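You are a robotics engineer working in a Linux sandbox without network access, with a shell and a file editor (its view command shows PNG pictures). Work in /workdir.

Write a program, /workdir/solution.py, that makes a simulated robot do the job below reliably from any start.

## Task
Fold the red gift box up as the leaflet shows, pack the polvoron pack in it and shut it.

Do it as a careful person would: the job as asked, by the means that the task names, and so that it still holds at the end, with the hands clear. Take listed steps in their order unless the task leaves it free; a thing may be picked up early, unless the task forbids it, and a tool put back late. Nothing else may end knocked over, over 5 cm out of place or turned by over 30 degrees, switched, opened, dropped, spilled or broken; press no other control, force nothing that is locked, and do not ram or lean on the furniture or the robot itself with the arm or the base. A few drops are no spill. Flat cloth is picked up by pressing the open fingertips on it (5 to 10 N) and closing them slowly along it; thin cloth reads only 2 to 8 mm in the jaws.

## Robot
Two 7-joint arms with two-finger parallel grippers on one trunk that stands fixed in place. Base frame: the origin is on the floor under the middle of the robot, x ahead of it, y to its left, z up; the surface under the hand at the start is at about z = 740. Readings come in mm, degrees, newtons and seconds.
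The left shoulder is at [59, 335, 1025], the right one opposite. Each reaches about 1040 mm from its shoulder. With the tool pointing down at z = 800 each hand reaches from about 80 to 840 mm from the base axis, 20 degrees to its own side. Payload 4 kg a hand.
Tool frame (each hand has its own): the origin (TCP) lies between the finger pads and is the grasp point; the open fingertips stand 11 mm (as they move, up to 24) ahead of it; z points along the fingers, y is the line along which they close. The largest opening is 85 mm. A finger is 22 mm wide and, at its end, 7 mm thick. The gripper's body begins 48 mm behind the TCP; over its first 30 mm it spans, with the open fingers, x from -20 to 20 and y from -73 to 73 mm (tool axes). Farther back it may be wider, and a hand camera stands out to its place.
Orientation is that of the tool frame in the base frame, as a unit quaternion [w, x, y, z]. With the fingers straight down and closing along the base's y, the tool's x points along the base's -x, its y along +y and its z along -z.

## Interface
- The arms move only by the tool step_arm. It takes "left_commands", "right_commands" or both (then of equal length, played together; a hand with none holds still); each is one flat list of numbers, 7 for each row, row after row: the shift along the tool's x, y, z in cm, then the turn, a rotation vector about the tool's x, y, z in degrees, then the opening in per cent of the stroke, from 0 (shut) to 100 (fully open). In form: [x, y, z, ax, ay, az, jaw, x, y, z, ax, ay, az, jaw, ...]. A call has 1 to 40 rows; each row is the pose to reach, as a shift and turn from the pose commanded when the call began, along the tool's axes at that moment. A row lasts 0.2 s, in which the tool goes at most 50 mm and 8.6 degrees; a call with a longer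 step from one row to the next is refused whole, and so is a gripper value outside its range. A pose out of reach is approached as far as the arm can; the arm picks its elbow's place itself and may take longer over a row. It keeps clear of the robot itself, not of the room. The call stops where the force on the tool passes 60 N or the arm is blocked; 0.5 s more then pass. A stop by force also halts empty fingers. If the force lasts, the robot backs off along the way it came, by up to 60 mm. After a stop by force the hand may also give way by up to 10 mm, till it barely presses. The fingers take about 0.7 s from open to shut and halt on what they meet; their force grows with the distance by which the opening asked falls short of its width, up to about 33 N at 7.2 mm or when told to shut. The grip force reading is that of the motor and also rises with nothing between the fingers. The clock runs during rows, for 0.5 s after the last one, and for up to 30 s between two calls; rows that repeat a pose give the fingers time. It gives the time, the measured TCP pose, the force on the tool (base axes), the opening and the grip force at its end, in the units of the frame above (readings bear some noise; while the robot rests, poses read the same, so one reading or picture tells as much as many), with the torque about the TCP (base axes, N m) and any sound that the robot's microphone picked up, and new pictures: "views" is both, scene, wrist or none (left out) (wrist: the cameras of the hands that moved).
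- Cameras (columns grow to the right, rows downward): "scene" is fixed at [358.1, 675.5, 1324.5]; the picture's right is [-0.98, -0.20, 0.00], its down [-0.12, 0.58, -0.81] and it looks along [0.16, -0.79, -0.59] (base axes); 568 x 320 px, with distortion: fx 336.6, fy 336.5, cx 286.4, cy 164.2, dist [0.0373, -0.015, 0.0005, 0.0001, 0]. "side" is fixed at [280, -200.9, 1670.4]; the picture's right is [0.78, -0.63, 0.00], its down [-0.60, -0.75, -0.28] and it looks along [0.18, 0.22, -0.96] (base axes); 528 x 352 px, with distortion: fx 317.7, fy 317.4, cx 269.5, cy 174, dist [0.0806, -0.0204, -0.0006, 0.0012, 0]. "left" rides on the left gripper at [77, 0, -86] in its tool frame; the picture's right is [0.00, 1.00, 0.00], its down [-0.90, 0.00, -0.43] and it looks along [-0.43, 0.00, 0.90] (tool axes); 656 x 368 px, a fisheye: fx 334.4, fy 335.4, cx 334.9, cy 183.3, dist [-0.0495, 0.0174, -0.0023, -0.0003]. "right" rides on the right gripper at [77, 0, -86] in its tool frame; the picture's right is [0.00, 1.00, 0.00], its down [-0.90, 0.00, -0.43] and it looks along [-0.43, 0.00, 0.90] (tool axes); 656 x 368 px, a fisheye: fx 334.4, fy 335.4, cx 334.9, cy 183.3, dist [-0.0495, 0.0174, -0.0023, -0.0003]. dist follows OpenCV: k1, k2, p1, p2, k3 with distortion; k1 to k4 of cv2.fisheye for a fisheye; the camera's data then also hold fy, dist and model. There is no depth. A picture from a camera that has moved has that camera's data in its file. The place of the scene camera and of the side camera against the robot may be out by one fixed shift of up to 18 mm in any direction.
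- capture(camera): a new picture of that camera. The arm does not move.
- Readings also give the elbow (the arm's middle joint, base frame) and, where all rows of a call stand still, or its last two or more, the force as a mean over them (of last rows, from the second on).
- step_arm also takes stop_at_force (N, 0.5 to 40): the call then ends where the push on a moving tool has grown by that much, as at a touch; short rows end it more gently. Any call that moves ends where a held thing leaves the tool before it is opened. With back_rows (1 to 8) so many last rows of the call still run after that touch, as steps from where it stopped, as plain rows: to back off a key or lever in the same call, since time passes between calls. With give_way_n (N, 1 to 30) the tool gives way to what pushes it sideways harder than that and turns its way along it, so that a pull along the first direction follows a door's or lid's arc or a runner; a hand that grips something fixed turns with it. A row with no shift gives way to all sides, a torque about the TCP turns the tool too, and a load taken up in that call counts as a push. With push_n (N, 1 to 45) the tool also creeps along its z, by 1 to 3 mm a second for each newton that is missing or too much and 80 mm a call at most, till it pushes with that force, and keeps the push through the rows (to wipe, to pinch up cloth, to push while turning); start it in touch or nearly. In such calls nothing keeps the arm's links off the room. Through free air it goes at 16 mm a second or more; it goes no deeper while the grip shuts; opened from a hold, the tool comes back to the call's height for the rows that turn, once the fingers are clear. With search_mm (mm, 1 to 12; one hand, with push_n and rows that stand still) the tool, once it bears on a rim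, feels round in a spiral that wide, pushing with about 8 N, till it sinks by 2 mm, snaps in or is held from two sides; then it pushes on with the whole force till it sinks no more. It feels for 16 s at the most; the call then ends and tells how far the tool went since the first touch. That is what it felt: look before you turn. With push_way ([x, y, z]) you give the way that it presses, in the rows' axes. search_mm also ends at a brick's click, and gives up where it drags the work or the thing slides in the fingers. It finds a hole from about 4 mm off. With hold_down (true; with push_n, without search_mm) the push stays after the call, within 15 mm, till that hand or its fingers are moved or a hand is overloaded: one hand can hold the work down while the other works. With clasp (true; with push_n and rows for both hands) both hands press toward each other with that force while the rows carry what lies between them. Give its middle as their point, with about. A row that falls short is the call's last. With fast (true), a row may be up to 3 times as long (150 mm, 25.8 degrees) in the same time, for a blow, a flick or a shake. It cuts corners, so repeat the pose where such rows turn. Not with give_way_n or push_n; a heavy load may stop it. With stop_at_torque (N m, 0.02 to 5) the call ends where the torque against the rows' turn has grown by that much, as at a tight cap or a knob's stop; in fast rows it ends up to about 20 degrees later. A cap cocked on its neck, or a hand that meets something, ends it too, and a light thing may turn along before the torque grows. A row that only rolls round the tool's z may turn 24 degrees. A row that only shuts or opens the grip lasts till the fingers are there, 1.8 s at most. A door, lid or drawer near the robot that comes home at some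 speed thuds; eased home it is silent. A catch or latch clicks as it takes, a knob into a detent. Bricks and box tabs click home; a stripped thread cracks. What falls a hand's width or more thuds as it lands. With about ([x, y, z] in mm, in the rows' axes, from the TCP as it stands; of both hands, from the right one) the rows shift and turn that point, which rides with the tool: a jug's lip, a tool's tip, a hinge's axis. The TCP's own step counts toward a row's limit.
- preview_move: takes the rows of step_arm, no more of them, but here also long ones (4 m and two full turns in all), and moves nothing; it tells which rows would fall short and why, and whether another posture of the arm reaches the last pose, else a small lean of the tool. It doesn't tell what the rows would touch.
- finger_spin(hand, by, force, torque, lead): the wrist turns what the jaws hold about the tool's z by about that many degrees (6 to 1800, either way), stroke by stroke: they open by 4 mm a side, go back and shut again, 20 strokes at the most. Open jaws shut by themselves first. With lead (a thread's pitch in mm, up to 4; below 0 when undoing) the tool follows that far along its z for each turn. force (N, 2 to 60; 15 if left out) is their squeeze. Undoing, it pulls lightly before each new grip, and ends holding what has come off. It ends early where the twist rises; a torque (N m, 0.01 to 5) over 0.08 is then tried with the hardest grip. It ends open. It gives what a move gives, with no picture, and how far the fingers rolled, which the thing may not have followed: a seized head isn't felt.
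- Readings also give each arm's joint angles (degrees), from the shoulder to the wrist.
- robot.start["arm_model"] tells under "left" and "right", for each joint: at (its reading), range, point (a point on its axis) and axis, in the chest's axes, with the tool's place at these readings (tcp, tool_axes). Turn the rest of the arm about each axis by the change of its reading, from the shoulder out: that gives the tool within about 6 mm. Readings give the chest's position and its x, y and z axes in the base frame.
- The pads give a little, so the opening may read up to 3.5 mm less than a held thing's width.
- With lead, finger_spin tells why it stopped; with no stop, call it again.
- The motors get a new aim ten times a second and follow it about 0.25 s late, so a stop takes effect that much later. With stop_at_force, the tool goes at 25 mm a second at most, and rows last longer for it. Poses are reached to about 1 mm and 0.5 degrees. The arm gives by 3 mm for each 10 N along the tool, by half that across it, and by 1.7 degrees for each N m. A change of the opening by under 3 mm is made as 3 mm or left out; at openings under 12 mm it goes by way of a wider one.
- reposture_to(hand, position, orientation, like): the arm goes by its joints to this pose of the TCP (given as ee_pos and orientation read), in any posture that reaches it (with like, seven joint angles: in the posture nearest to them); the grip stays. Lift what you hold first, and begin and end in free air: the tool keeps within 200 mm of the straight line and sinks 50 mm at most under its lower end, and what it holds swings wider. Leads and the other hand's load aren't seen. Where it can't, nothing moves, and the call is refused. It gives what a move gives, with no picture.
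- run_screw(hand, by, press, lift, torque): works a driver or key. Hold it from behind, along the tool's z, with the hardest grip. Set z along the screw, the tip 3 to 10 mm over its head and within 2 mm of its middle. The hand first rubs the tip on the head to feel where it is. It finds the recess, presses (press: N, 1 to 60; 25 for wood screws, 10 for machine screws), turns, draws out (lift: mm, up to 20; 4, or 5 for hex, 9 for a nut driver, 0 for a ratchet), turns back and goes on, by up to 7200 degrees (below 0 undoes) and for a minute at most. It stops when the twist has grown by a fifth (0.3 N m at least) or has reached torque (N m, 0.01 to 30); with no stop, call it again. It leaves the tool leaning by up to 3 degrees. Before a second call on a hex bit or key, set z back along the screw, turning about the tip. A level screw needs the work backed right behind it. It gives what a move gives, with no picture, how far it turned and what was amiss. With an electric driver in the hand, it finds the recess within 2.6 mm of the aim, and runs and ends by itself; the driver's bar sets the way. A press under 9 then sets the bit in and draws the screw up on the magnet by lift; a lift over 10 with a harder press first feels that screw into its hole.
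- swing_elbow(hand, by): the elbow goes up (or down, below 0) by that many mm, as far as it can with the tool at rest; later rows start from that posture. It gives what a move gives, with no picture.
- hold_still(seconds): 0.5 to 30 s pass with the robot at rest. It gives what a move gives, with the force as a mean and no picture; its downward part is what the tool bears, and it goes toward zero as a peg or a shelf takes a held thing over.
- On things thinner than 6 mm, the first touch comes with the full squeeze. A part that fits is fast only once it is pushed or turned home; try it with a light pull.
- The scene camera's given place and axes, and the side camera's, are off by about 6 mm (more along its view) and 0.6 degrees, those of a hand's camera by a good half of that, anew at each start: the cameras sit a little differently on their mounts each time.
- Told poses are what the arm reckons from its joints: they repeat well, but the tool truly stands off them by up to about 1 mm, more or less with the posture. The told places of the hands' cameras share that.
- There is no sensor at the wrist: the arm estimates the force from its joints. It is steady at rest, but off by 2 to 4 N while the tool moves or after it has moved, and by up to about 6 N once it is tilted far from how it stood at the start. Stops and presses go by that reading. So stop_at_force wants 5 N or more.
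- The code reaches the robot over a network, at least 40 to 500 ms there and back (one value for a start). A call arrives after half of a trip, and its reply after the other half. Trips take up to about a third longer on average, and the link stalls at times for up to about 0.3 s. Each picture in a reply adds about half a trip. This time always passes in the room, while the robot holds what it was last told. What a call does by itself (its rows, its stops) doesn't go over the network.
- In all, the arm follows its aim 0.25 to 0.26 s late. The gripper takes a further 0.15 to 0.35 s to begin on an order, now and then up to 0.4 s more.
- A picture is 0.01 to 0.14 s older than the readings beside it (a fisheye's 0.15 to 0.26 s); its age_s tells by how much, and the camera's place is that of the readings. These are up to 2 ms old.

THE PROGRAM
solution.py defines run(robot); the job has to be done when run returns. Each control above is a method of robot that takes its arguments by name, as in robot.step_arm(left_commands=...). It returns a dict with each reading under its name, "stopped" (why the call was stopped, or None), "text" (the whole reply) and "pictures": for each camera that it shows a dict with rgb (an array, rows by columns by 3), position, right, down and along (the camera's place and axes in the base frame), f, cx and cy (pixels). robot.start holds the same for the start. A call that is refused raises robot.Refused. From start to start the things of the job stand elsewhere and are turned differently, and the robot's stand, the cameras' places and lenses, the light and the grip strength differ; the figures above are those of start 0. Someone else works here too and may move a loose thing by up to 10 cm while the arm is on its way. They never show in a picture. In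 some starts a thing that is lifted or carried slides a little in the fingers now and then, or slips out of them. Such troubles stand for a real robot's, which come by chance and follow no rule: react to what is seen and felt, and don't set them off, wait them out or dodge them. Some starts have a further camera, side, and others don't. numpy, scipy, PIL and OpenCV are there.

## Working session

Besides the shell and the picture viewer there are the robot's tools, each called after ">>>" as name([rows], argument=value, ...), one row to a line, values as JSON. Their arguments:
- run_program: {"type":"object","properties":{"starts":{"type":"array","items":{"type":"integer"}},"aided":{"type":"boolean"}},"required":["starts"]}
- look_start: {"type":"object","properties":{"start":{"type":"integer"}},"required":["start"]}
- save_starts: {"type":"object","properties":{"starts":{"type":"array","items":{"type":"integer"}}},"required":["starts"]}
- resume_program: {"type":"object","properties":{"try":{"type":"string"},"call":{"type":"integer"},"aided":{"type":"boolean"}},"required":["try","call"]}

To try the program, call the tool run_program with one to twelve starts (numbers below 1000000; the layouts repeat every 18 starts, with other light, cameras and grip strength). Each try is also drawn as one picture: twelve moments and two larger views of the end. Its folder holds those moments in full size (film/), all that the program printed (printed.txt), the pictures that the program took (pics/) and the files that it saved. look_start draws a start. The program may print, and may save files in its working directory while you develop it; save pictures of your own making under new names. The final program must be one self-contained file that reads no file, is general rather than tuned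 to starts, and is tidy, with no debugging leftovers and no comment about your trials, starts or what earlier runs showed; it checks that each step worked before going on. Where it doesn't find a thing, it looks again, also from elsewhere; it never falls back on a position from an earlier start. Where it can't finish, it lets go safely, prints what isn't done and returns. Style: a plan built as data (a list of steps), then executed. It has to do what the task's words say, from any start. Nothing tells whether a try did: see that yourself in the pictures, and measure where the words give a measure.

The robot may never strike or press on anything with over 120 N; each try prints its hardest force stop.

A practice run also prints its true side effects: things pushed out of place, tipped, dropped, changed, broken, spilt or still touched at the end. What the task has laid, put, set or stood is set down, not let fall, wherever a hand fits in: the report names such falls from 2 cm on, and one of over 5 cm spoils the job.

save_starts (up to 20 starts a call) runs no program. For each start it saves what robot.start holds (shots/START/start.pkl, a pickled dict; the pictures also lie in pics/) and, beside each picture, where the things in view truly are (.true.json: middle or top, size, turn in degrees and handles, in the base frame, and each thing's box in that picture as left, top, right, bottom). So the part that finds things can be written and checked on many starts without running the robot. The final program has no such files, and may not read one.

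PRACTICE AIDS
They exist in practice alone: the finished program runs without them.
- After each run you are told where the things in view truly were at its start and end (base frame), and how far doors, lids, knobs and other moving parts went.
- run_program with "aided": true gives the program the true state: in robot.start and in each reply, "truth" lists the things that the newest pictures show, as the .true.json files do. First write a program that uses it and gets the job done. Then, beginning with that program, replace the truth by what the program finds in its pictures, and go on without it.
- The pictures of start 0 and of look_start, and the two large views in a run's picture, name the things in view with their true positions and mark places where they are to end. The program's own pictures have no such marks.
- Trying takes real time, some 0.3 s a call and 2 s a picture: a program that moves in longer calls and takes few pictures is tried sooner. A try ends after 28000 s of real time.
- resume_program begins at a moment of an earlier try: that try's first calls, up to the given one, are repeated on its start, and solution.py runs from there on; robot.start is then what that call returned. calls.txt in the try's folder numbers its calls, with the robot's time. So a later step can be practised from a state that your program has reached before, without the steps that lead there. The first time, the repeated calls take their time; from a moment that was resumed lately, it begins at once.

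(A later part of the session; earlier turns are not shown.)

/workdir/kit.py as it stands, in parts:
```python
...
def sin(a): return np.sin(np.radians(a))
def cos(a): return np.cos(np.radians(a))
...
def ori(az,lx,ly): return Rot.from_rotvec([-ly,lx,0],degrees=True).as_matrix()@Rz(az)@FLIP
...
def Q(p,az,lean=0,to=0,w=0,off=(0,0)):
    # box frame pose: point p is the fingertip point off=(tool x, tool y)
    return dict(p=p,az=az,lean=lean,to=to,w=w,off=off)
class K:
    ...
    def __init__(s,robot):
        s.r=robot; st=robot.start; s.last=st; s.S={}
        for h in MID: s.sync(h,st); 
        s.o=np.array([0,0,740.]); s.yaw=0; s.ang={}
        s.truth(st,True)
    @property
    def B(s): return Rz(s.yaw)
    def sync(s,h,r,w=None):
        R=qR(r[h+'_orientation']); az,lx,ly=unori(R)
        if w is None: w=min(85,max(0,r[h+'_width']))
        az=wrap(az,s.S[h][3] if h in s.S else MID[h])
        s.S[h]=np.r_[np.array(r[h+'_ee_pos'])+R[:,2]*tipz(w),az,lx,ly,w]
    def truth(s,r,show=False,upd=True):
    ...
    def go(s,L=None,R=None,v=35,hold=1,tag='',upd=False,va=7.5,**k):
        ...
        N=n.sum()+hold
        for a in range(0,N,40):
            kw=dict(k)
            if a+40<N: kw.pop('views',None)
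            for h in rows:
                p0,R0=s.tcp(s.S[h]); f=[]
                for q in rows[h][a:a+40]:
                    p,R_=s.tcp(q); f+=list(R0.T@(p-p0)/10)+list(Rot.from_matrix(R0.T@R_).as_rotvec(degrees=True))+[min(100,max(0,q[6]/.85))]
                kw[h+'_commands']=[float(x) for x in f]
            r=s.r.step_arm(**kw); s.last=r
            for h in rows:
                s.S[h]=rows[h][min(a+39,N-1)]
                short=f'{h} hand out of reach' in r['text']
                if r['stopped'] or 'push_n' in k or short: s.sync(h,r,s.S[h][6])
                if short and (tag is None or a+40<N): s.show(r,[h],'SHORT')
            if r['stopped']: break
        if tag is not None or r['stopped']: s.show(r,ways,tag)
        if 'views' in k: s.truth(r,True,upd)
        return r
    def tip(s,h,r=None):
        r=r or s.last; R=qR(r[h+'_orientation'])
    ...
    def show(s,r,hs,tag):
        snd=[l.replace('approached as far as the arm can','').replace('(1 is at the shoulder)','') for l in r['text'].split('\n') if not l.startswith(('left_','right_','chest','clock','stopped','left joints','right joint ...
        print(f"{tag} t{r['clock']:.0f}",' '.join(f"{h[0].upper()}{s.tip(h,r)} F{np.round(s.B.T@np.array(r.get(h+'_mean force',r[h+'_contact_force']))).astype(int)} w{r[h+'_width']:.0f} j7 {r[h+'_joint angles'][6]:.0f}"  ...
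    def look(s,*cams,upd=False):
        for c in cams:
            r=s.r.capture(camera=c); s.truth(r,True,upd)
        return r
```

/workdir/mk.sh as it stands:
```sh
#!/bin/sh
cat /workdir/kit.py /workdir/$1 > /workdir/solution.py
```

View /workdir/start0/pics/000_scene.png

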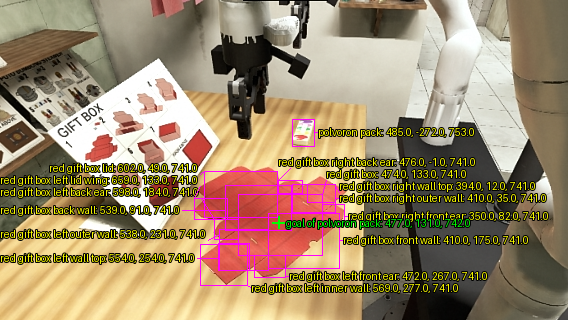

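```bash
cd /workdir && ls -t v | head -40; cat shots/4/pics/000_side.true.json | python3 -c "
import json,sys
for t in json.load(sys.stdin): print(t)" | cut -c1-420 | head -30; python3 - <<'E'
import json
for s in range(18):
    T=json.load(open(f'/workdir/shots/{s}/pics/000_side.true.json'))+json.load(open(f'/workdir/shots/{s}/pics/000_scene.true.json'))
    d={t['name']:t for t in T}
    print(s,[(n[:8],d[n].get('centre'),d[n].get('yaw')) for n in d if not n.startswith('red gift box ') and not n.startswith('goal')])
E
```

```text
a.png
b.png
scene1.png
scene0.png
side1.png
side0.png
time_s
thingsTraceback (most recent call last):
  File "<stdin>", line 3, in <module>
TypeError: unsupported operand type(s) for +: 'dict' and 'dict'
```

```bash
cd /workdir && cat shots/4/pics/000_side.true.json | python3 -c "
import json,sys
for t in json.load(sys.stdin)['things']: print(t)" | cut -c1-480 | head -30; python3 - <<'E'
import json
for s in range(18):
    T=json.load(open(f'/workdir/shots/{s}/pics/000_side.true.json'))['things']+json.load(open(f'/workdir/shots/{s}/pics/000_scene.true.json'))['things']
    d={t['name']:t for t in T}
    print(s,[(n[:8],d[n].get('centre'),d[n].get('yaw')) for n in d if not n.startswith('red gift box ') and not n.startswith('goal')])
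E
```

```text
{'name': 'red gift box', 'centre': [383.0, 96.0, 741.0], 'size': [181.0, 102.0, 2.0], 'yaw': -90.0, 'tilt': 0, 'foot_top_z': [740.0, 742.0], 'box': [211, 167, 278, 222]}
{'name': 'polvoron pack', 'centre': [426.0, -288.0, 753.0], 'size': [135.0, 52.0, 26.0], 'yaw': -91.0, 'tilt': 0, 'foot_top_z': [740.0, 766.0], 'box': [343, 220, 395, 258]}
{'name': 'red gift box inside', 'top': [387.0, 96.0, 742.0], 'size': [142.0, 76.0], 'yaw': -90.0}
{'name': 'red gift box left lid wing', 'centre': [537.0, 198.0, 741.0], 'handles': [[548.0, 214.0, 741.0]], 'moves': 'turns', 'axis': [1.0, 0.0, 0.0], 'pivot': [535.0, 179.0, 741.0], 'now': 0.0, 'shut_open': [90.0, 0.0], 'box': [233, 129, 252, 154]}
{'name': 'red gift box left back ear', 'centre': [458.0, 207.0, 741.0], 'handles': [[455.0, 224.0, 741.0]], 'moves': 'turns', 'axis': [1.0, 0.0, 0.0], 'pivot': [460.0, 185.0, 741.0], 'now': 0.0, 'shut_open': [90.0, 0.0], 'box': [216, 152, 236, 167]}
{'name': 'red gift box lid', 'centre': [536.0, 96.0, 741.0], 'moves': 'turns', 'axis': [0.0, -1.0, 0.0], 'pivot': [486.0, 96.0, 741.0], 'now': -0.0, 'shut_open': [90.0, 0.0], 'box': [238, 130, 298, 177]}
{'name': 'red gift box back wall', 'centre': [460.0, 96.0, 741.0], 'moves': 'turns', 'axis': [0.0, -1.0, 0.0], 'pivot': [434.0, 96.0, 741.0], 'now': -0.0, 'shut_open': [90.0, 0.0], 'box': [228, 154, 285, 192]}
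{'name': 'red gift box tuck flap', 'centre': [608.0, 96.0, 741.0], 'handles': [[623.0, 96.0, 741.0]], 'moves': 'turns', 'axis': [0.0, -1.0, 0.0], 'pivot': [585.0, 96.0, 741.0], 'now': -0.0, 'shut_open': [90.0, 0.0], 'box': [254, 121, 301, 151]}
{'name': 'red gift box left outer wall', 'centre': [383.0, 213.0, 741.0], 'moves': 'turns', 'axis': [1.0, 0.0, 0.0], 'pivot': [383.0, 187.0, 741.0], 'now': -0.0, 'shut_open': [90.0, 0.0], 'box': [196, 160, 227, 195]}
{'name': 'red gift box left wall top', 'centre': [383.0, 242.0, 741.0], 'moves': 'turns', 'axis': [1.0, 0.0, 0.0], 'pivot': [383.0, 239.0, 741.0], 'now': -0.0, 'shut_open': [90.0, 0.0], 'box': [195, 160, 213, 186]}
{'name': 'red gift box left inner wall', 'centre': [383.0, 269.0, 741.0], 'handles': [[383.0, 287.0, 741.0]], 'moves': 'turns', 'axis': [1.0, 0.0, 0.0], 'pivot': [383.0, 244.0, 741.0], 'now': -0.0, 'shut_open': [90.0, 0.0], 'box': [182, 154, 211, 185]}
{'name': 'red gift box right inner wall', 'centre': [382.0, -76.0, 741.0], 'handles': [[382.0, -94.0, 741.0]], 'moves': 'turns', 'axis': [-1.0, 0.0, 0.0], 'pivot': [382.0, -51.0, 741.0], 'now': -0.0, 'shut_open': [90.0, 0.0], 'box': [281, 202, 310, 236]}
{'name': 'red gift box right lid wing', 'centre': [537.0, -6.0, 741.0], 'handles': [[547.0, -23.0, 741.0]], 'moves': 'turns', 'axis': [-1.0, 0.0, 0.0], 'pivot': [535.0, 14.0, 741.0], 'now': 0.0, 'shut_open': [90.0, 0.0], 'box': [285, 152, 307, 177]}
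{'name': 'red gift box right wall top', 'centre': [382.0, -49.0, 741.0], 'moves': 'turns', 'axis': [-1.0, 0.0, 0.0], 'pivot': [382.0, -46.0, 741.0], 'now': -0.0, 'shut_open': [90.0, 0.0], 'box': [279, 201, 295, 230]}
{'name': 'red gift box right back ear', 'centre': [458.0, -14.0, 741.0], 'handles': [[454.0, -31.0, 741.0]], 'moves': 'turns', 'axis': [-1.0, 0.0, 0.0], 'pivot': [460.0, 8.0, 741.0], 'now': 0.0, 'shut_open': [90.0, 0.0], 'box': [278, 179, 297, 198]}
{'name': 'red gift box left front ear', 'centre': [308.0, 207.0, 741.0], 'handles': [[312.0, 224.0, 741.0]], 'moves': 'turns', 'axis': [1.0, 0.0, 0.0], 'pivot': [305.0, 185.0, 741.0], 'now': -0.0, 'shut_open': [90.0, 0.0], 'box': [193, 189, 211, 209]}
0 [('red gift', [474.0, 133.0, 741.0], -123.0), ('polvoron', [485.0, -272.0, 753.0], -91.0)]
1 [('red gift', [486.0, 151.0, 741.0], 4.0), ('polvoron', [469.0, -187.0, 753.0], -91.0)]
2 [('red gift', [473.0, 268.0, 741.0], -124.0), ('polvoron', [480.0, -125.0, 753.0], -90.0)]
3 [('red gift', [441.0, 284.0, 741.0], -96.0), ('polvoron', [433.0, -95.0, 753.0], -91.0)]
4 [('red gift', [383.0, 96.0, 741.0], -90.0), ('polvoron', [426.0, -288.0, 753.0], -91.0)]
5 [('red gift', [377.0, 139.0, 741.0], -100.0), ('polvoron', [486.0, -124.0, 753.0], -90.0)]
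6 [('red gift', [402.0, 169.0, 741.0], -124.0), ('polvoron', [421.0, -148.0, 753.0], -90.0)]
7 [('red gift', [441.0, 203.0, 741.0], -8.0), ('polvoron', [436.0, -136.0, 753.0], -90.0)]
8 [('red gift', [420.0, 191.0, 741.0], -79.0), ('polvoron', [434.0, -225.0, 753.0], -90.0)]
9 [('red gift', [445.0, 243.0, 741.0], -70.0), ('polvoron', [469.0, -201.0, 753.0], -90.0)]
10 [('red gift', [483.0, 105.0, 741.0], -102.0), ('polvoron', [478.0, -184.0, 753.0], -89.0)]
11 [('red gift', [421.0, 140.0, 741.0], -122.0), ('polvoron', [439.0, -151.0, 753.0], -90.0)]
12 [('red gift', [393.0, 344.0, 741.0], -112.0), ('polvoron', [490.0, -95.0, 753.0], -90.0)]
13 [('red gift', [441.0, 251.0, 741.0], -56.0), ('polvoron', [487.0, -167.0, 753.0], -88.0)]
14 [('red gift', [349.0, 288.0, 741.0], -88.0), ('polvoron', [380.0, -75.0, 753.0], -90.0)]
15 [('red gift', [450.0, 126.0, 741.0], -51.0), ('polvoron', [478.0, -185.0, 753.0], -91.0)]
16 [('red gift', [466.0, 175.0, 741.0], -71.0), ('polvoron', [520.0, -104.0, 753.0], -91.0)]
17 [('red gift', [503.0, 54.0, 741.0], -119.0), ('polvoron', [525.0, -212.0, 753.0], -91.0)]
```

View /workdir/v/b.png

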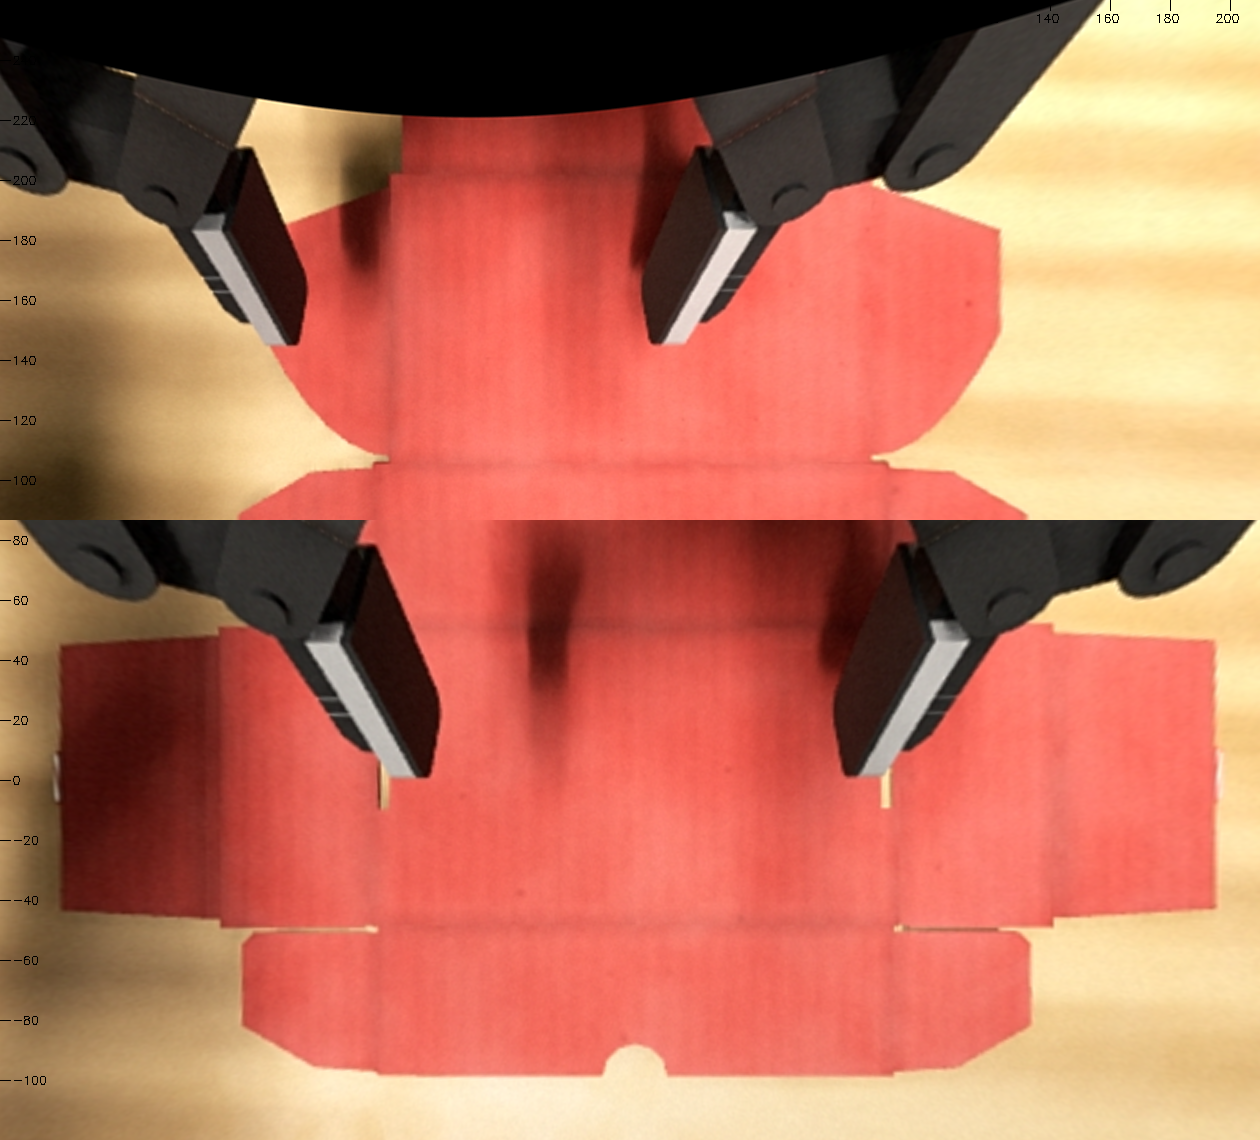

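```bash
cd /workdir && cat >> kit.py <<'E'
Z=np.array([0,0,1.])
def U(a): return np.array([cos(a),sin(a),0])
def G(k,h,w,**kw): return k.go(**{h[0].upper():w},**kw)
def pry(k,h,edge,d,L,az,pre=7,lk=.5,amax=50,press=-2,l0=0):
    u=U(d); e=np.array([edge[0],edge[1],0.])
    off=(11*round(cos(az-d)),0)
    P=lambda s,z,l=0: Q(e+u*s+Z*(z+22*sin(l0)*(l==0)),az,l0+l,d+180,off=off)
    G(k,h,P(-7,20),tag=None); G(k,h,[P(-7,4),P(-7,1),P(-7,press)],hold=1,tag=None)
    G(k,h,P(pre,press),v=3,tag='pre')
    def A(a): return P(L-(L-pre)*cos(a),(L-pre)*sin(a)-1.5,lk*a)
    G(k,h,[A(a) for a in range(5,amax+1,5)],v=4,tag='pry')
    G(k,h,P(-15,35,lk*amax),v=15,tag=None)
def onpanel(H,out,th,r,az,lean,w=0,gap=0):
    # shut fingertip touching the outer face of a panel at angle th, radius r; hand leans toward out
    o=U(out); d=o*cos(th)+Z*sin(th); n=-o*sin(th)+Z*cos(th)
    R=ori(az,lean*cos(out),lean*sin(out))
    sup=7*abs(R[:,1]@n)+11*abs(R[:,0]@n)
    p=np.array(H)+d*r-n*(sup+.85+gap)
    p[2]=max(p[2],1+7*abs(R[2,1])+11*abs(R[2,0]))
    return Q(p,az,lean,out,w)
E
cat > e9.py <<'E'
def front(k):
    k.go(L=Q([0,60,150],-90,w=85),R=Q([-25,-120,100],90),tag=None)
    k.go(L=Q([-25,-5,20],-90,35,90,85),tag=None)
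    k.go(L=Q([-25,-5,0],-90,35,90,85),v=6)
    pry(k,'right',(-25,-102),90,51,90)
    k.look('side')
    H=[-25,-51,.85]
    k.go(R=Q([-25,-120,30],0,50,-90),tag=None)
    k.go(R=[Q([-25,-115,6.5],0,50,-90),Q([-25,-95,6.5],0,50,-90)],v=10,tag='under')
    S=lambda t: onpanel(H,-90,t,40,0,np.interp(t,[60,140],[50,35]))
    k.go(R=[S(t) for t in range(20,91,10)],v=8,tag='90');k.look('side')
    k.go(R=[S(t) for t in range(100,141,10)],v=8,tag='140');k.look('side')
    k.go(L=[Q([-25,5,15],-90,35,90,85),Q([-25,30,15],-90,35,90,85)],tag=None)
    k.go(L=Q([-25,30,0],-90,35,90,85),v=6)
    k.go(R=[S(t) for t in range(150,181,10)],v=6,tag='180');k.look('side')
    k.go(R=[S(t) for t in range(170,69,-10)],v=10,tag='back');k.look('side')
    k.go(L=Q([-25,50,60],-90,35,90,85),R=Q([-25,-100,120],0,20,-90),tag=None)
def run(robot):
    k=K(robot)
    front(k)
    k.go(L=Q([0,260,100],-90),R=Q([0,0,130],90,w=85),tag=None)
    k.go(R=Q([0,150,25],90,35,-90,85),tag=None)
    k.go(R=Q([0,150,0],90,35,-90,85),v=6)
    pry(k,'left',(0,248),-90,45,-90)
    k.look('side')
    k.go(R=[Q([0,140,40],90,35,-90,85),Q([0,20,25],90,30,-90,85)],tag=None)
    k.go(R=Q([0,20,0],90,30,-90,85),v=6)
    # lower finger under the tuck: az 0 -> tool +y is -Y (upper side)
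    w=50; lo=(0,-w/2)
    k.go(L=Q([0,265,30],0,55,90,w,lo),tag=None)
    k.go(L=[Q([0,262,7],0,55,90,w,lo),Q([0,235,7],0,55,90,w,lo)],v=10,tag='under',views='both')
    k.go(L=[Q([0,232,25],0,55,90,w,lo),Q([0,222,55],0,55,90,w,lo)],v=10,tag='lift',views='both')
    k.go(L=[Q([0,178,42],0,62,90,w,lo)],v=10,tag='in',views='both')
E
./mk.sh e9.py
```

```text
(no output)
```

>>> run_program(starts=[1], aided=true)

```text
start 1: the program ran to its end; ended at 71 s after 37 calls; force stops 0; side effects: gift box is still touched; gift box lid is still touched; picture: runs/014_start1/film.png
truly, at the start (base frame, mm): red gift box middle [486.0, 151.0, 741.0], turned 4.0 degrees; polvoron pack middle [469.0, -187.0, 753.0], turned -91.0 degrees; red gift box inside top [486.0, 155.0, 742.0], turned 4.0 degrees; red gift box back wall middle [481.0, 228.0, 741.0], turned to -0.0 degrees (shut 90.0, open 0.0); red gift box lid middle [476.0, 304.0, 741.0], turned to -0.0 degrees (shut 90.0, open 0.0); red gift box right lid wing middle [578.0, 312.0, 741.0], turned to 0.0 degrees (shut 90.0, open 0.0); red gift box left lid wing middle [375.0, 299.0, 741.0], turned to 0.0 degrees (shut 90.0, open 0.0); red gift box right back ear middle [591.0, 233.0, 741.0], turned to 0.0 degrees (shut 90.0, open 0.0); red gift box left back ear middle [371.0, 219.0, 741.0], turned to 0.0 degrees (shut 90.0, open 0.0); red gift box tuck flap middle [472.0, 376.0, 741.0], turned to -0.0 degrees (shut 90.0, open 0.0); red gift box right outer wall middle [603.0, 158.0, 741.0], turned to -0.0 degrees (shut 90.0, open 0.0); red gift box left outer wall middle [369.0, 144.0, 741.0], turned to -0.0 degrees (shut 90.0, open 0.0); red gift box right wall top middle [631.0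, 160.0, 741.0], turned to -0.0 degrees (shut 90.0, open 0.0); red gift box left wall top middle [341.0, 142.0, 741.0], turned to -0.0 degrees (shut 90.0, open 0.0); red gift box front wall middle [491.0, 74.0, 741.0], turned to 0.0 degrees (shut 90.0, open 0.0); red gift box right inner wall middle [659.0, 162.0, 741.0], turned to -0.0 degrees (shut 90.0, open 0.0)
truly, at the end (base frame, mm): red gift box middle [488.0, 149.0, 741.0], turned 4.0 degrees; polvoron pack middle [469.0, -187.0, 753.0], turned -91.0 degrees; red gift box inside top [488.0, 153.0, 742.0], turned 4.0 degrees; red gift box tuck flap middle [474.0, 360.0, 804.0], turned to 16.9 degrees (shut 90.0, open 0.0); red gift box lid middle [479.0, 297.0, 771.0], turned to 9.3 degrees (shut 90.0, open 0.0); red gift box back wall middle [483.0, 225.0, 747.0], turned to 12.7 degrees (shut 90.0, open 0.0); red gift box front wall middle [491.0, 97.0, 767.0], turned to 87.0 degrees (shut 90.0, open 0.0); red gift box left lid wing middle [377.0, 291.0, 772.0], turned to 0.2 degrees (shut 90.0, open 0.0); red gift box left outer wall middle [371.0, 141.0, 741.0], turned to 0.2 degrees (shut 90.0, open 0.0); red gift box right lid wing middle [580.0, 304.0, 772.0], turned to 0.1 degrees (shut 90.0, open 0.0); red gift box right outer wall middle [605.0, 156.0, 741.0], turned to 0.0 degrees (shut 90.0, open 0.0); red gift box left back ear middle [373.0, 216.0, 746.0], turned to 0.2 degrees (shut 90.0, open 0.0); red gift box right back ear middle [594.0, 231.0, 746.0], turned to 0.2 degrees (shut 90.0, open 0.0); red gift box left front ear middle [386.0, 77.0, 765.0], turned to -34.3 degrees (shut 90.0, open 0.0); red gift box right front ear middle [599.0, 91.0, 765.0], turned to -34.3 degrees (shut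 90.0, open 0.0); red gift box left wall top middle [343.0, 139.0, 741.0], turned to -0.0 degrees (shut 90.0, open 0.0)
truly, parts that move: red gift box back wall turns from 90 (shut) to 0 (open) degrees: -0 at the start, -0.1 to 12.7 on the way, 12.7 at the end; red gift box lid turns from 90 (shut) to 0 (open) degrees: -0 at the start, -0 to 9.3 on the way, 9.3 at the end; red gift box right lid wing turns from 90 (shut) to 0 (open) degrees: 0 at the start, 0 to 0.1 on the way, 0.1 at the end; red gift box left lid wing turns from 90 (shut) to 0 (open) degrees: 0 at the start, 0 to 0.2 on the way, 0.2 at the end; red gift box right back ear turns from 90 (shut) to 0 (open) degrees: 0 at the start, 0 to 0.2 on the way, 0.2 at the end; red gift box left back ear turns from 90 (shut) to 0 (open) degrees: 0 at the start, 0 to 0.2 on the way, 0.2 at the end; red gift box tuck flap turns from 90 (shut) to 0 (open) degrees: -0 at the start, -0 to 39.7 on the way, 16.9 at the end; red gift box right outer wall turns from 90 (shut) to 0 (open) degrees: -0 at the start, -0 to 0.1 on the way, 0 at the end
   T: box [486.0, 151.0, 741.0] yaw 4.0 tilt 0
 t7 L[-24.9  -4.5   7.7] F[-3  5 22] w86 j7 74  
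pre t12 R[ -24.5 -113.6   -0. ] F[ -3 -11   8] w0 j7 52  
pry t15 R[-23.8 -96.1  31.8] F[ -3 -13  10] w0 j7 76  
   T: F=18 box [486.0, 152.0, 741.0] yaw 4.0 tilt 0
under t23 R[-24.6 -99.5   6.6] F[ -1 -10   5] w0 j7 51  
90 t26 R[-24.2 -57.9  41.4] F[ 0 -2  1] w0 j7 36  
   T: F=84 box [487.0, 153.0, 741.0] yaw 4.0 tilt 0
140 t28 R[-25.9 -21.1  28.5] F[ 0 -3  4] w0 j7 17  
   T: F=137 box [487.0, 153.0, 741.0] yaw 4.0 tilt 0
 t31 L[-24.7  30.5   7.8] F[-2  5 21] w86 j7 77  
180 t33 R[-24.6 -13.5  16.4] F[-4 -8 19] w0 j7 18  
   T: F=161 LFe=-63 RFe=-63 box [488.0, 153.0, 741.0] yaw 4.0 tilt 0
back t36 R[-25.2 -71.   36.3] F[-2 -1  1] w0 j7 45  
   T: F=87 LFe=-34 RFe=-34 box [488.0, 153.0, 741.0] yaw 4.0 tilt 0
 t46 R[  1.1 150.5   8.2] F[-3 -4 10] w86 j7 67  
pre t51 L[  1.  260.2  -0.1] F[ 2 12  6] w0 j7 62  
pry t54 L[  1.  244.9  25.3] F[-1 14  6] w0 j7 88  
   T: F=87 box [488.0, 149.0, 741.0] yaw 4.0 tilt 0 tk=15
 t60 R[ 0.8 20.1  7.4] F[-2 -4 12] w86 j7 74  
under t66 L[ -0.1 220.6  27.7] F[1 5 2] w51 j7 41  
   T: F=87 LFe=-34 RFe=-34 box [488.0, 149.0, 741.0] yaw 4.0 tilt 0 tk=16
lift t69 L[ -0.1 208.   75.7] F[3 3 0] w51 j7 38  
   T: B=9 F=87 LFe=-34 RFe=-34 box [488.0, 149.0, 741.0] yaw 4.0 tilt 0 lid=7 tk=19
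in t71 L[ -0.1 166.4  64.6] F[1 4 0] w51 j7 41  
   T: B=13 F=87 LFe=-34 RFe=-34 box [488.0, 149.0, 741.0] yaw 4.0 tilt 0 lid=9 tk=17
```

```bash
cd /workdir && ls runs/014_start1/pics | tr '\n' ' ' && python3 sheet.py last side,scene,left 0:40 4 0.6 && echo ok
```

```text
000_left.json 000_left.png 000_right.json 000_right.png 000_scene.json 000_scene.png 000_side.json 000_side.png 011_side.json 011_side.png 016_side.json 016_side.png 019_side.json 019_side.png 024_side.json 024_side.png 026_side.json 026_side.png 039_side.json 039_side.png 045_left.json 045_left.png 045_scene.json 045_scene.png 046_left.json 046_left.png 046_scene.json 046_scene.png 047_left.json 047_left.png 047_scene.json 047_scene.png ok
```

View /workdir/runs/014_start1/film.png

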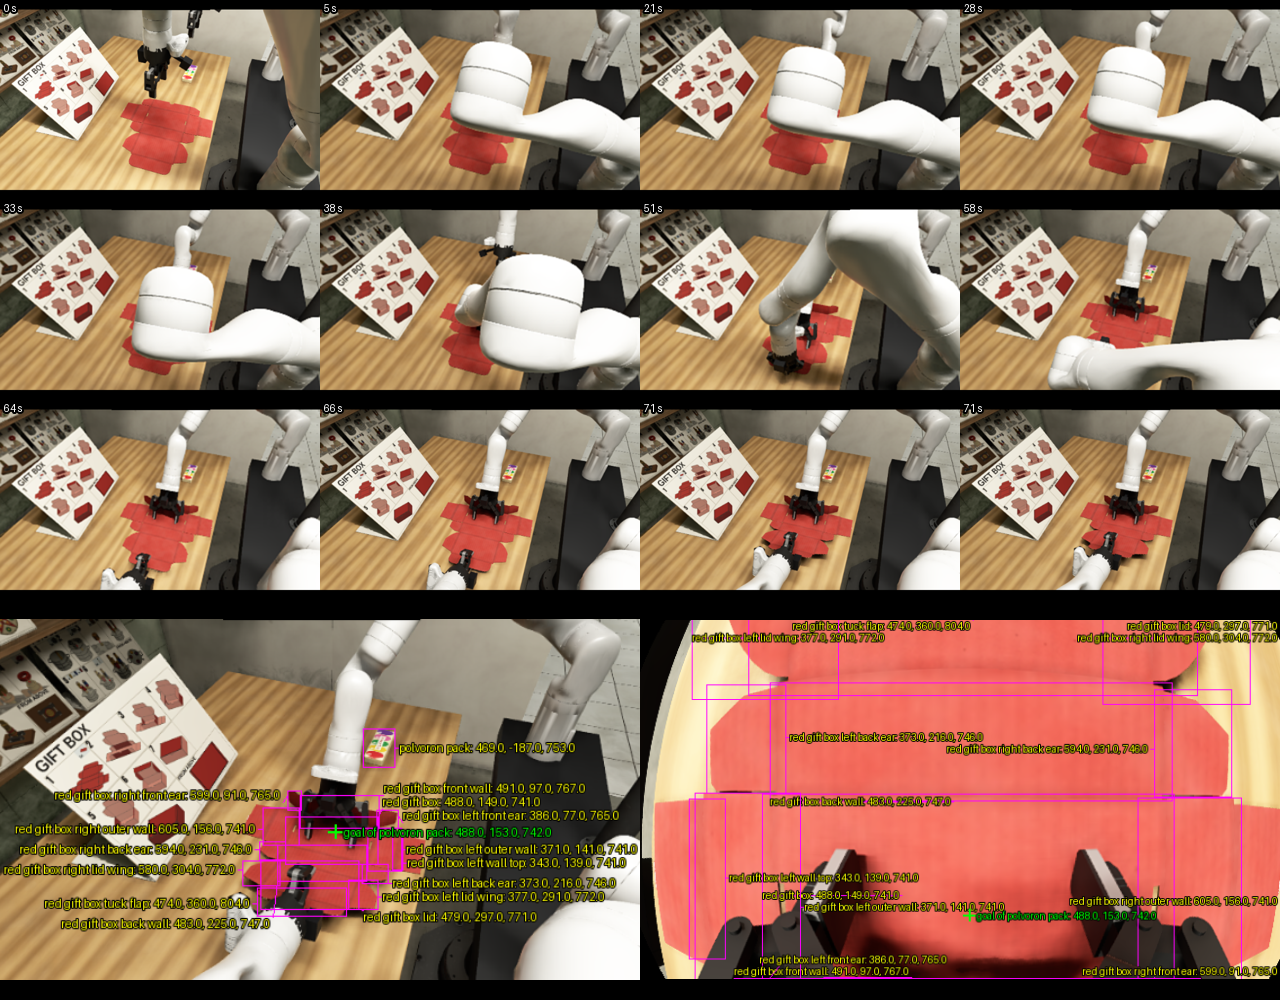

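```bash
cd /workdir && ls runs/014_start1; cut -c1-110 runs/014_start1/calls.txt | sed -n '1,14p;40,60p'
```

```text
calls.txt
film
film.png
pics
printed.txt
solution.py
1 3.5 s step_arm
2 5.4 s step_arm
3 7.2 s step_arm
4 8.7 s step_arm
5 10.2 s step_arm
6 12.1 s step_arm
7 15.0 s step_arm
8 16.6 s step_arm
9 16.9 s capture
10 21.1 s step_arm
11 23.0 s step_arm
12 25.5 s step_arm
13 25.8 s capture
14 27.8 s step_arm
```

```bash
cd /workdir && python3 - <<'E'
s=open('kit.py').read()
s=s.replace("""        s.truth(st,True)
    @property""","""        s.truth(st,True); s.log={}
        if RES:
            s.S={h:np.array(v) for h,v in RES['S'].items()}; s.o=np.array(RES['o']); s.yaw=RES['yaw']
    def save(s,r):
        s.log[r['clock']]=dict(S={h:v.tolist() for h,v in s.S.items()},o=s.o.tolist(),yaw=s.yaw); pickle.dump(s.log,open('kstate.pkl','wb'))
    @property""")
s=s.replace("            if r['stopped']: break\n","            s.save(r)\n            if r['stopped']: break\n")
s=s.replace("s.truth(r,True,upd)\n        return r\ndef","s.truth(r,True,upd); s.save(r)\n        return r\ndef")
s=s.replace("s.truth(r,True,upd)\n        return r\nZ=","s.truth(r,True,upd); s.save(r)\n        return r\nZ=")
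s=s.replace("print(f\"{tag} t{r['clock']:.0f}\"","print(f\"{tag} t{r['clock']:.1f}\"")
open('kit.py','w').write(s)
E
cat > mk.sh <<'E'
#!/bin/sh
# mk.sh eN.py [run clock]: build solution.py; with run+clock embeds the state for resume_program and prints the call number
cd /workdir
python3 - "$@" <<'P'
import sys,glob,pickle
a=sys.argv[1:]; res=None
if len(a)>1:
    d=glob.glob(f'runs/{a[1]}_*')[0]; t=float(a[2]); L=pickle.load(open(d+'/kstate.pkl','rb'))
    c=min(L,key=lambda x:abs(x-t)); res=L[c]
    calls=[l.split() for l in open(d+'/calls.txt')]; n=min(calls,key=lambda l:abs(float(l[1])-c)); print('resume',d[5:],n,c)
open('solution.py','w').write(f'RES={res!r}\n'+open('kit.py').read()+open(a[0]).read())
P
E
cat > e10.py <<'E'
def tuck(k):
    k.go(L=Q([0,260,100],-90),R=Q([0,0,130],90,w=85),tag=None)
    k.go(R=Q([0,150,25],90,35,-90,85),tag=None)
    k.go(R=Q([0,150,-3],90,35,-90,85),v=6)
    pry(k,'left',(0,248),-90,45,-90)
    k.go(R=[Q([0,140,40],90,35,-90,85),Q([-25,-120,100],90)],tag=None)
    k.look('side',upd=True)
def front(k,top=150):
    k.go(L=[Q([0,200,100],-90,20,90,w=85),Q([-25,-5,20],-90,35,90,85)],tag=None)
    k.go(L=Q([-25,-5,0],-90,35,90,85),v=6)
    pry(k,'right',(-25,-102),90,51,90)
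    H=[-25,-51,.85]
    k.go(R=Q([-25,-120,30],0,50,-90),tag=None)
    k.go(R=[Q([-25,-115,6.5],0,50,-90),Q([-25,-99,6.5],0,50,-90)],v=10,tag='under')
    S=lambda t: onpanel(H,-90,t,42,0,np.interp(t,[60,140],[50,35]))
    k.go(R=[S(t) for t in range(20,141,10)],v=10,tag='140')
    k.go(R=S(top+4),v=6,tag='top');k.look('side')
    k.go(R=[S(t) for t in range(140,59,-10)],v=12,tag=None);k.look('side',upd=True)
def WP(H,out,th,r,az,w,dl=0):
    o=U(out); return Q(np.array(H)+(o*cos(th)+Z*sin(th))*r,az,90-th+dl,out,w)
def lidpose(th,ph,w=0,s=80):
    p=np.array([0,51+52.2*cos(th)+s*cos(ph),.85+52.2*sin(th)+s*sin(ph)]); return Q(p,0,90-ph,90,w)
def back(k):
    H=[-25,-51,.85]
    k.go(R=[Q([-25,-90,70],0,20,-90,30),WP(H,-90,78,70,0,30),WP(H,-90,78,25,0,30)],v=20,tag=None)
    k.go(R=WP(H,-90,78,25,0,0),hold=3,tag='pinch')
    w=50; lo=(0,-w/2)
    k.go(L=[Q([0,20,40],-90,35,90,85),Q([0,200,90],-45,40,90,w),Q([0,265,30],0,55,90,w,lo)],tag=None)
    k.go(L=[Q([0,262,7],0,55,90,w,lo),Q([0,235,7],0,55,90,w,lo)],v=10,tag='under')
    k.go(L=[Q([0,232,25],0,55,90,w,lo),Q([0,222,55],0,60,90,w,lo),Q([0,174,42],0,64,90,w,lo)],v=10,tag='in');k.look('side')
    k.go(L=Q([0,174,43],0,64,90,0),hold=4,tag='pinch');k.look('side')
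    for th,ph in[(45,45),(80,70),(110,85),(130,90),(150,100)]:
        k.go(L=lidpose(th,ph),v=12,tag=f'{th} {ph}');k.look('side')
    k.go(L=[lidpose(130,90),lidpose(110,80),lidpose(80,60)],v=12)
    k.go(L=lidpose(80,60,30),R=WP(H,-90,78,25,0,30),hold=3);k.look('side')
    k.go(L=lidpose(80,60,30,170),R=WP(H,-90,78,90,0,30));k.look('side')
def run(robot):
    k=K(robot)
    tuck(k);front(k);back(k)
E
./mk.sh e10.py
```

```text
(no output)
```

>>> run_program(starts=[1], aided=true)

```text
start 1: the program crashed; ended at 20 s after 10 calls; force stops 0; side effects: none; picture: runs/015_start1/film.png
truly, at the start (base frame, mm): red gift box middle [486.0, 151.0, 741.0], turned 4.0 degrees; polvoron pack middle [469.0, -187.0, 753.0], turned -91.0 degrees; red gift box inside top [486.0, 155.0, 742.0], turned 4.0 degrees; red gift box back wall middle [481.0, 228.0, 741.0], turned to -0.0 degrees (shut 90.0, open 0.0); red gift box lid middle [476.0, 304.0, 741.0], turned to -0.0 degrees (shut 90.0, open 0.0); red gift box right lid wing middle [578.0, 312.0, 741.0], turned to 0.0 degrees (shut 90.0, open 0.0); red gift box left lid wing middle [375.0, 299.0, 741.0], turned to 0.0 degrees (shut 90.0, open 0.0); red gift box right back ear middle [591.0, 233.0, 741.0], turned to 0.0 degrees (shut 90.0, open 0.0); red gift box left back ear middle [371.0, 219.0, 741.0], turned to 0.0 degrees (shut 90.0, open 0.0); red gift box tuck flap middle [472.0, 376.0, 741.0], turned to -0.0 degrees (shut 90.0, open 0.0); red gift box right outer wall middle [603.0, 158.0, 741.0], turned to -0.0 degrees (shut 90.0, open 0.0); red gift box left outer wall middle [369.0, 144.0, 741.0], turned to -0.0 degrees (shut 90.0, open 0.0); red gift box right wall top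 middle [631.0, 160.0, 741.0], turned to -0.0 degrees (shut 90.0, open 0.0); red gift box left wall top middle [341.0, 142.0, 741.0], turned to -0.0 degrees (shut 90.0, open 0.0); red gift box front wall middle [491.0, 74.0, 741.0], turned to 0.0 degrees (shut 90.0, open 0.0); red gift box right inner wall middle [659.0, 162.0, 741.0], turned to -0.0 degrees (shut 90.0, open 0.0)
truly, at the end (base frame, mm): red gift box middle [487.0, 150.0, 741.0], turned 4.0 degrees; polvoron pack middle [469.0, -187.0, 753.0], turned -91.0 degrees; red gift box inside top [487.0, 154.0, 742.0], turned 4.0 degrees; red gift box tuck flap middle [473.0, 374.0, 747.0], turned to 16.3 degrees (shut 90.0, open 0.0); red gift box front wall middle [492.0, 73.0, 741.0], turned to -0.0 degrees (shut 90.0, open 0.0); red gift box lid middle [478.0, 302.0, 741.0], turned to 0.0 degrees (shut 90.0, open 0.0); red gift box left front ear middle [382.0, 68.0, 741.0], turned to 0.0 degrees (shut 90.0, open 0.0); red gift box left lid wing middle [376.0, 297.0, 741.0], turned to 0.2 degrees (shut 90.0, open 0.0); red gift box right lid wing middle [579.0, 310.0, 741.0], turned to 0.1 degrees (shut 90.0, open 0.0); red gift box right front ear middle [602.0, 82.0, 741.0], turned to -0.0 degrees (shut 90.0, open 0.0); red gift box left outer wall middle [371.0, 142.0, 741.0], turned to 0.0 degrees (shut 90.0, open 0.0); red gift box left wall top middle [342.0, 141.0, 741.0], turned to -0.0 degrees (shut 90.0, open 0.0); red gift box back wall middle [482.0, 227.0, 741.0], turned to -0.0 degrees (shut 90.0, open 0.0); red gift box right outer wall middle [604.0, 157.0, 741.0], turned to 0.0 degrees (shut 90.0, open 0.0); red gift box left inner wall middle [315.0, 139.0, 741.0], turned to -0.0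 degrees (shut 90.0, open 0.0); red gift box left back ear middle [372.0, 218.0, 741.0], turned to 0.1 degrees (shut 90.0, open 0.0)
truly, parts that move: red gift box back wall turns from 90 (shut) to 0 (open) degrees: -0 at the start, -0 to -0 on the way, -0 at the end; red gift box lid turns from 90 (shut) to 0 (open) degrees: -0 at the start, -0 to -0 on the way, 0 at the end; red gift box right lid wing turns from 90 (shut) to 0 (open) degrees: 0 at the start, 0 to 0.1 on the way, 0.1 at the end; red gift box left lid wing turns from 90 (shut) to 0 (open) degrees: 0 at the start, 0 to 0.2 on the way, 0.2 at the end; red gift box right back ear turns from 90 (shut) to 0 (open) degrees: 0 at the start, 0 to 0.1 on the way, 0.1 at the end; red gift box left back ear turns from 90 (shut) to 0 (open) degrees: 0 at the start, 0 to 0.1 on the way, 0.1 at the end; red gift box tuck flap turns from 90 (shut) to 0 (open) degrees: -0 at the start, -0 to 41.9 on the way, 16.3 at the end; red gift box right outer wall turns from 90 (shut) to 0 (open) degrees: -0 at the start, -0 to -0 on the way, 0 at the end
   T: box [486.0, 151.0, 741.0] yaw 4.0 tilt 0
 t7.6 R[  1.2 150.9   8.2] F[-4 -3 15] w86 j7 66  
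pre t12.6 L[  0.8 260.3  -0.1] F[ 1 13  5] w0 j7 68  
pry t15.5 L[  0.9 245.9  26.5] F[-1 14 10] w0 j7 94  
   T: box [487.0, 150.0, 741.0] yaw 4.0 tilt 0 tk=16
Traceback (most recent call last):
  File "solution.py", line 162, in run
    tuck(k);front(k);back(k)
    ~~~~^^^
  File "solution.py", line 130, in tuck
    k.look('side',upd=True)
    ~~~~~~^^^^^^^^^^^^^^^^^
  File "solution.py", line 102, in look
    r=s.r.capture(camera=c); s.truth(r,True,upd); s.save(r)
                                                  ~~~~~~^^^
  File "solution.py", line 35, in save
    s.log[r['clock']]=dict(S={h:v.tolist() for h,v in s.S.items()},o=s.o.tolist(),yaw=s.yaw); pickle.dump(s.log,open('kstate.pkl','wb'))
          ~^^^^^^^^^
KeyError: 'clock'
```

```bash
cd /workdir && sed -i "s/s.log\[r\['clock'\]\]=/s.log[r.get('clock',s.last['clock']+.3)]=/" kit.py && cat > dry.py <<'E'
# dry run of solution.py on a kinematic stand-in (catches exceptions and over-long rows)
import pickle,runpy,sys,os,io,contextlib,json,numpy as np
from scipy.spatial.transform import Rotation as Rot
st=pickle.load(open(f'/workdir/shots/{sys.argv[1] if len(sys.argv)>1 else 1}/start.pkl','rb'))
class F:
    Refused=Exception
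    def __init__(s):
        s.start=dict(st); s.d=dict(st); s.n=0
        s.start['truth']=json.load(open(f'/workdir/shots/{sys.argv[1] if len(sys.argv)>1 else 1}/pics/000_side.true.json'))['things']
    def rep(s): s.n+=1; return {**s.d,'text':'','stopped':None,'truth':s.start['truth']}
    def capture(s,camera): r=s.rep(); r.pop('clock'); return r
    def hold_still(s,seconds): return s.rep()
    def step_arm(s,**k):
        for h in('left','right'):
            c=k.get(h+'_commands')
            if not c: continue
            c=np.array(c).reshape(-1,7); assert len(c)<=40
            q=s.d[h+'_orientation']; R=Rot.from_quat([*q[1:],q[0]]); p=np.zeros(3); r=Rot.identity()
            for x in c:
                r2=Rot.from_rotvec(x[3:6],degrees=True); d=(r.inv()*r2).as_rotvec(degrees=True)
                assert np.linalg.norm(x[:3]-p)<=5.0001,('shift',h,x); assert np.linalg.norm(d)<=8.6 or (np.hypot(d[0],d[1])<.01 and abs(d[2])<=24),('turn',h,d)
                p=x[:3]; r=r2
            s.d[h+'_ee_pos']=list(np.array(s.d[h+'_ee_pos'])+R.apply(p*10)); q=(R*r).as_quat(); s.d[h+'_orientation']=[q[3],*q[:3]]; s.d[h+'_width']=c[-1,6]*.85
        s.d['clock']+=.2*len(c)+.8
        return s.rep()
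os.chdir('/tmp'); f=F(); o=io.StringIO()
with contextlib.redirect_stdout(o): runpy.run_path('/workdir/solution.py')['run'](f)
print('dry ok',f.n,'calls',round(f.d['clock']),'s')
E
echo 'python3 /workdir/dry.py' >> mk.sh; ./mk.sh e10.py
```

```text
Traceback (most recent call last):
  File "/workdir/dry.py", line 27, in <module>
    with contextlib.redirect_stdout(o): runpy.run_path('/workdir/solution.py')['run'](f)
                                        ~~~~~~~~~~~~~~~~~~~~~~~~~~~~~~~~~~~~~~~~~~~~~^^^
  File "/workdir/solution.py", line 162, in run
    tuck(k);front(k);back(k)
    ~~~~^^^
  File "/workdir/solution.py", line 128, in tuck
    pry(k,'left',(0,248),-90,45,-90)
    ~~~^^^^^^^^^^^^^^^^^^^^^^^^^^^^^
  File "/workdir/solution.py", line 111, in pry
    G(k,h,P(-7,20),tag=None); G(k,h,[P(-7,4),P(-7,1),P(-7,press)],hold=1,tag=None)
    ~^^^^^^^^^^^^^^^^^^^^^^^
  File "/workdir/solution.py", line 106, in G
    def G(k,h,w,**kw): return k.go(**{h[0].upper():w},**kw)
                              ~~~~^^^^^^^^^^^^^^^^^^^^^^^^^
  File "/workdir/solution.py", line 83, in go
    r=s.r.step_arm(**kw); s.last=r
  File "/workdir/dry.py", line 24, in step_arm
    s.d['clock']+=.2*len(c)+.8
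                     ~~~^^^
TypeError: object of type 'NoneType' has no len()
```

```bash
cd /workdir && sed -i "s/s.d\['clock'\]+=.2\*len(c)+.8/s.d['clock']+=.2*len(k.get('left_commands') or k['right_commands'])\/7+.8/" dry.py && ./mk.sh e10.py
```

```text
dry ok 47 calls 82 s
```

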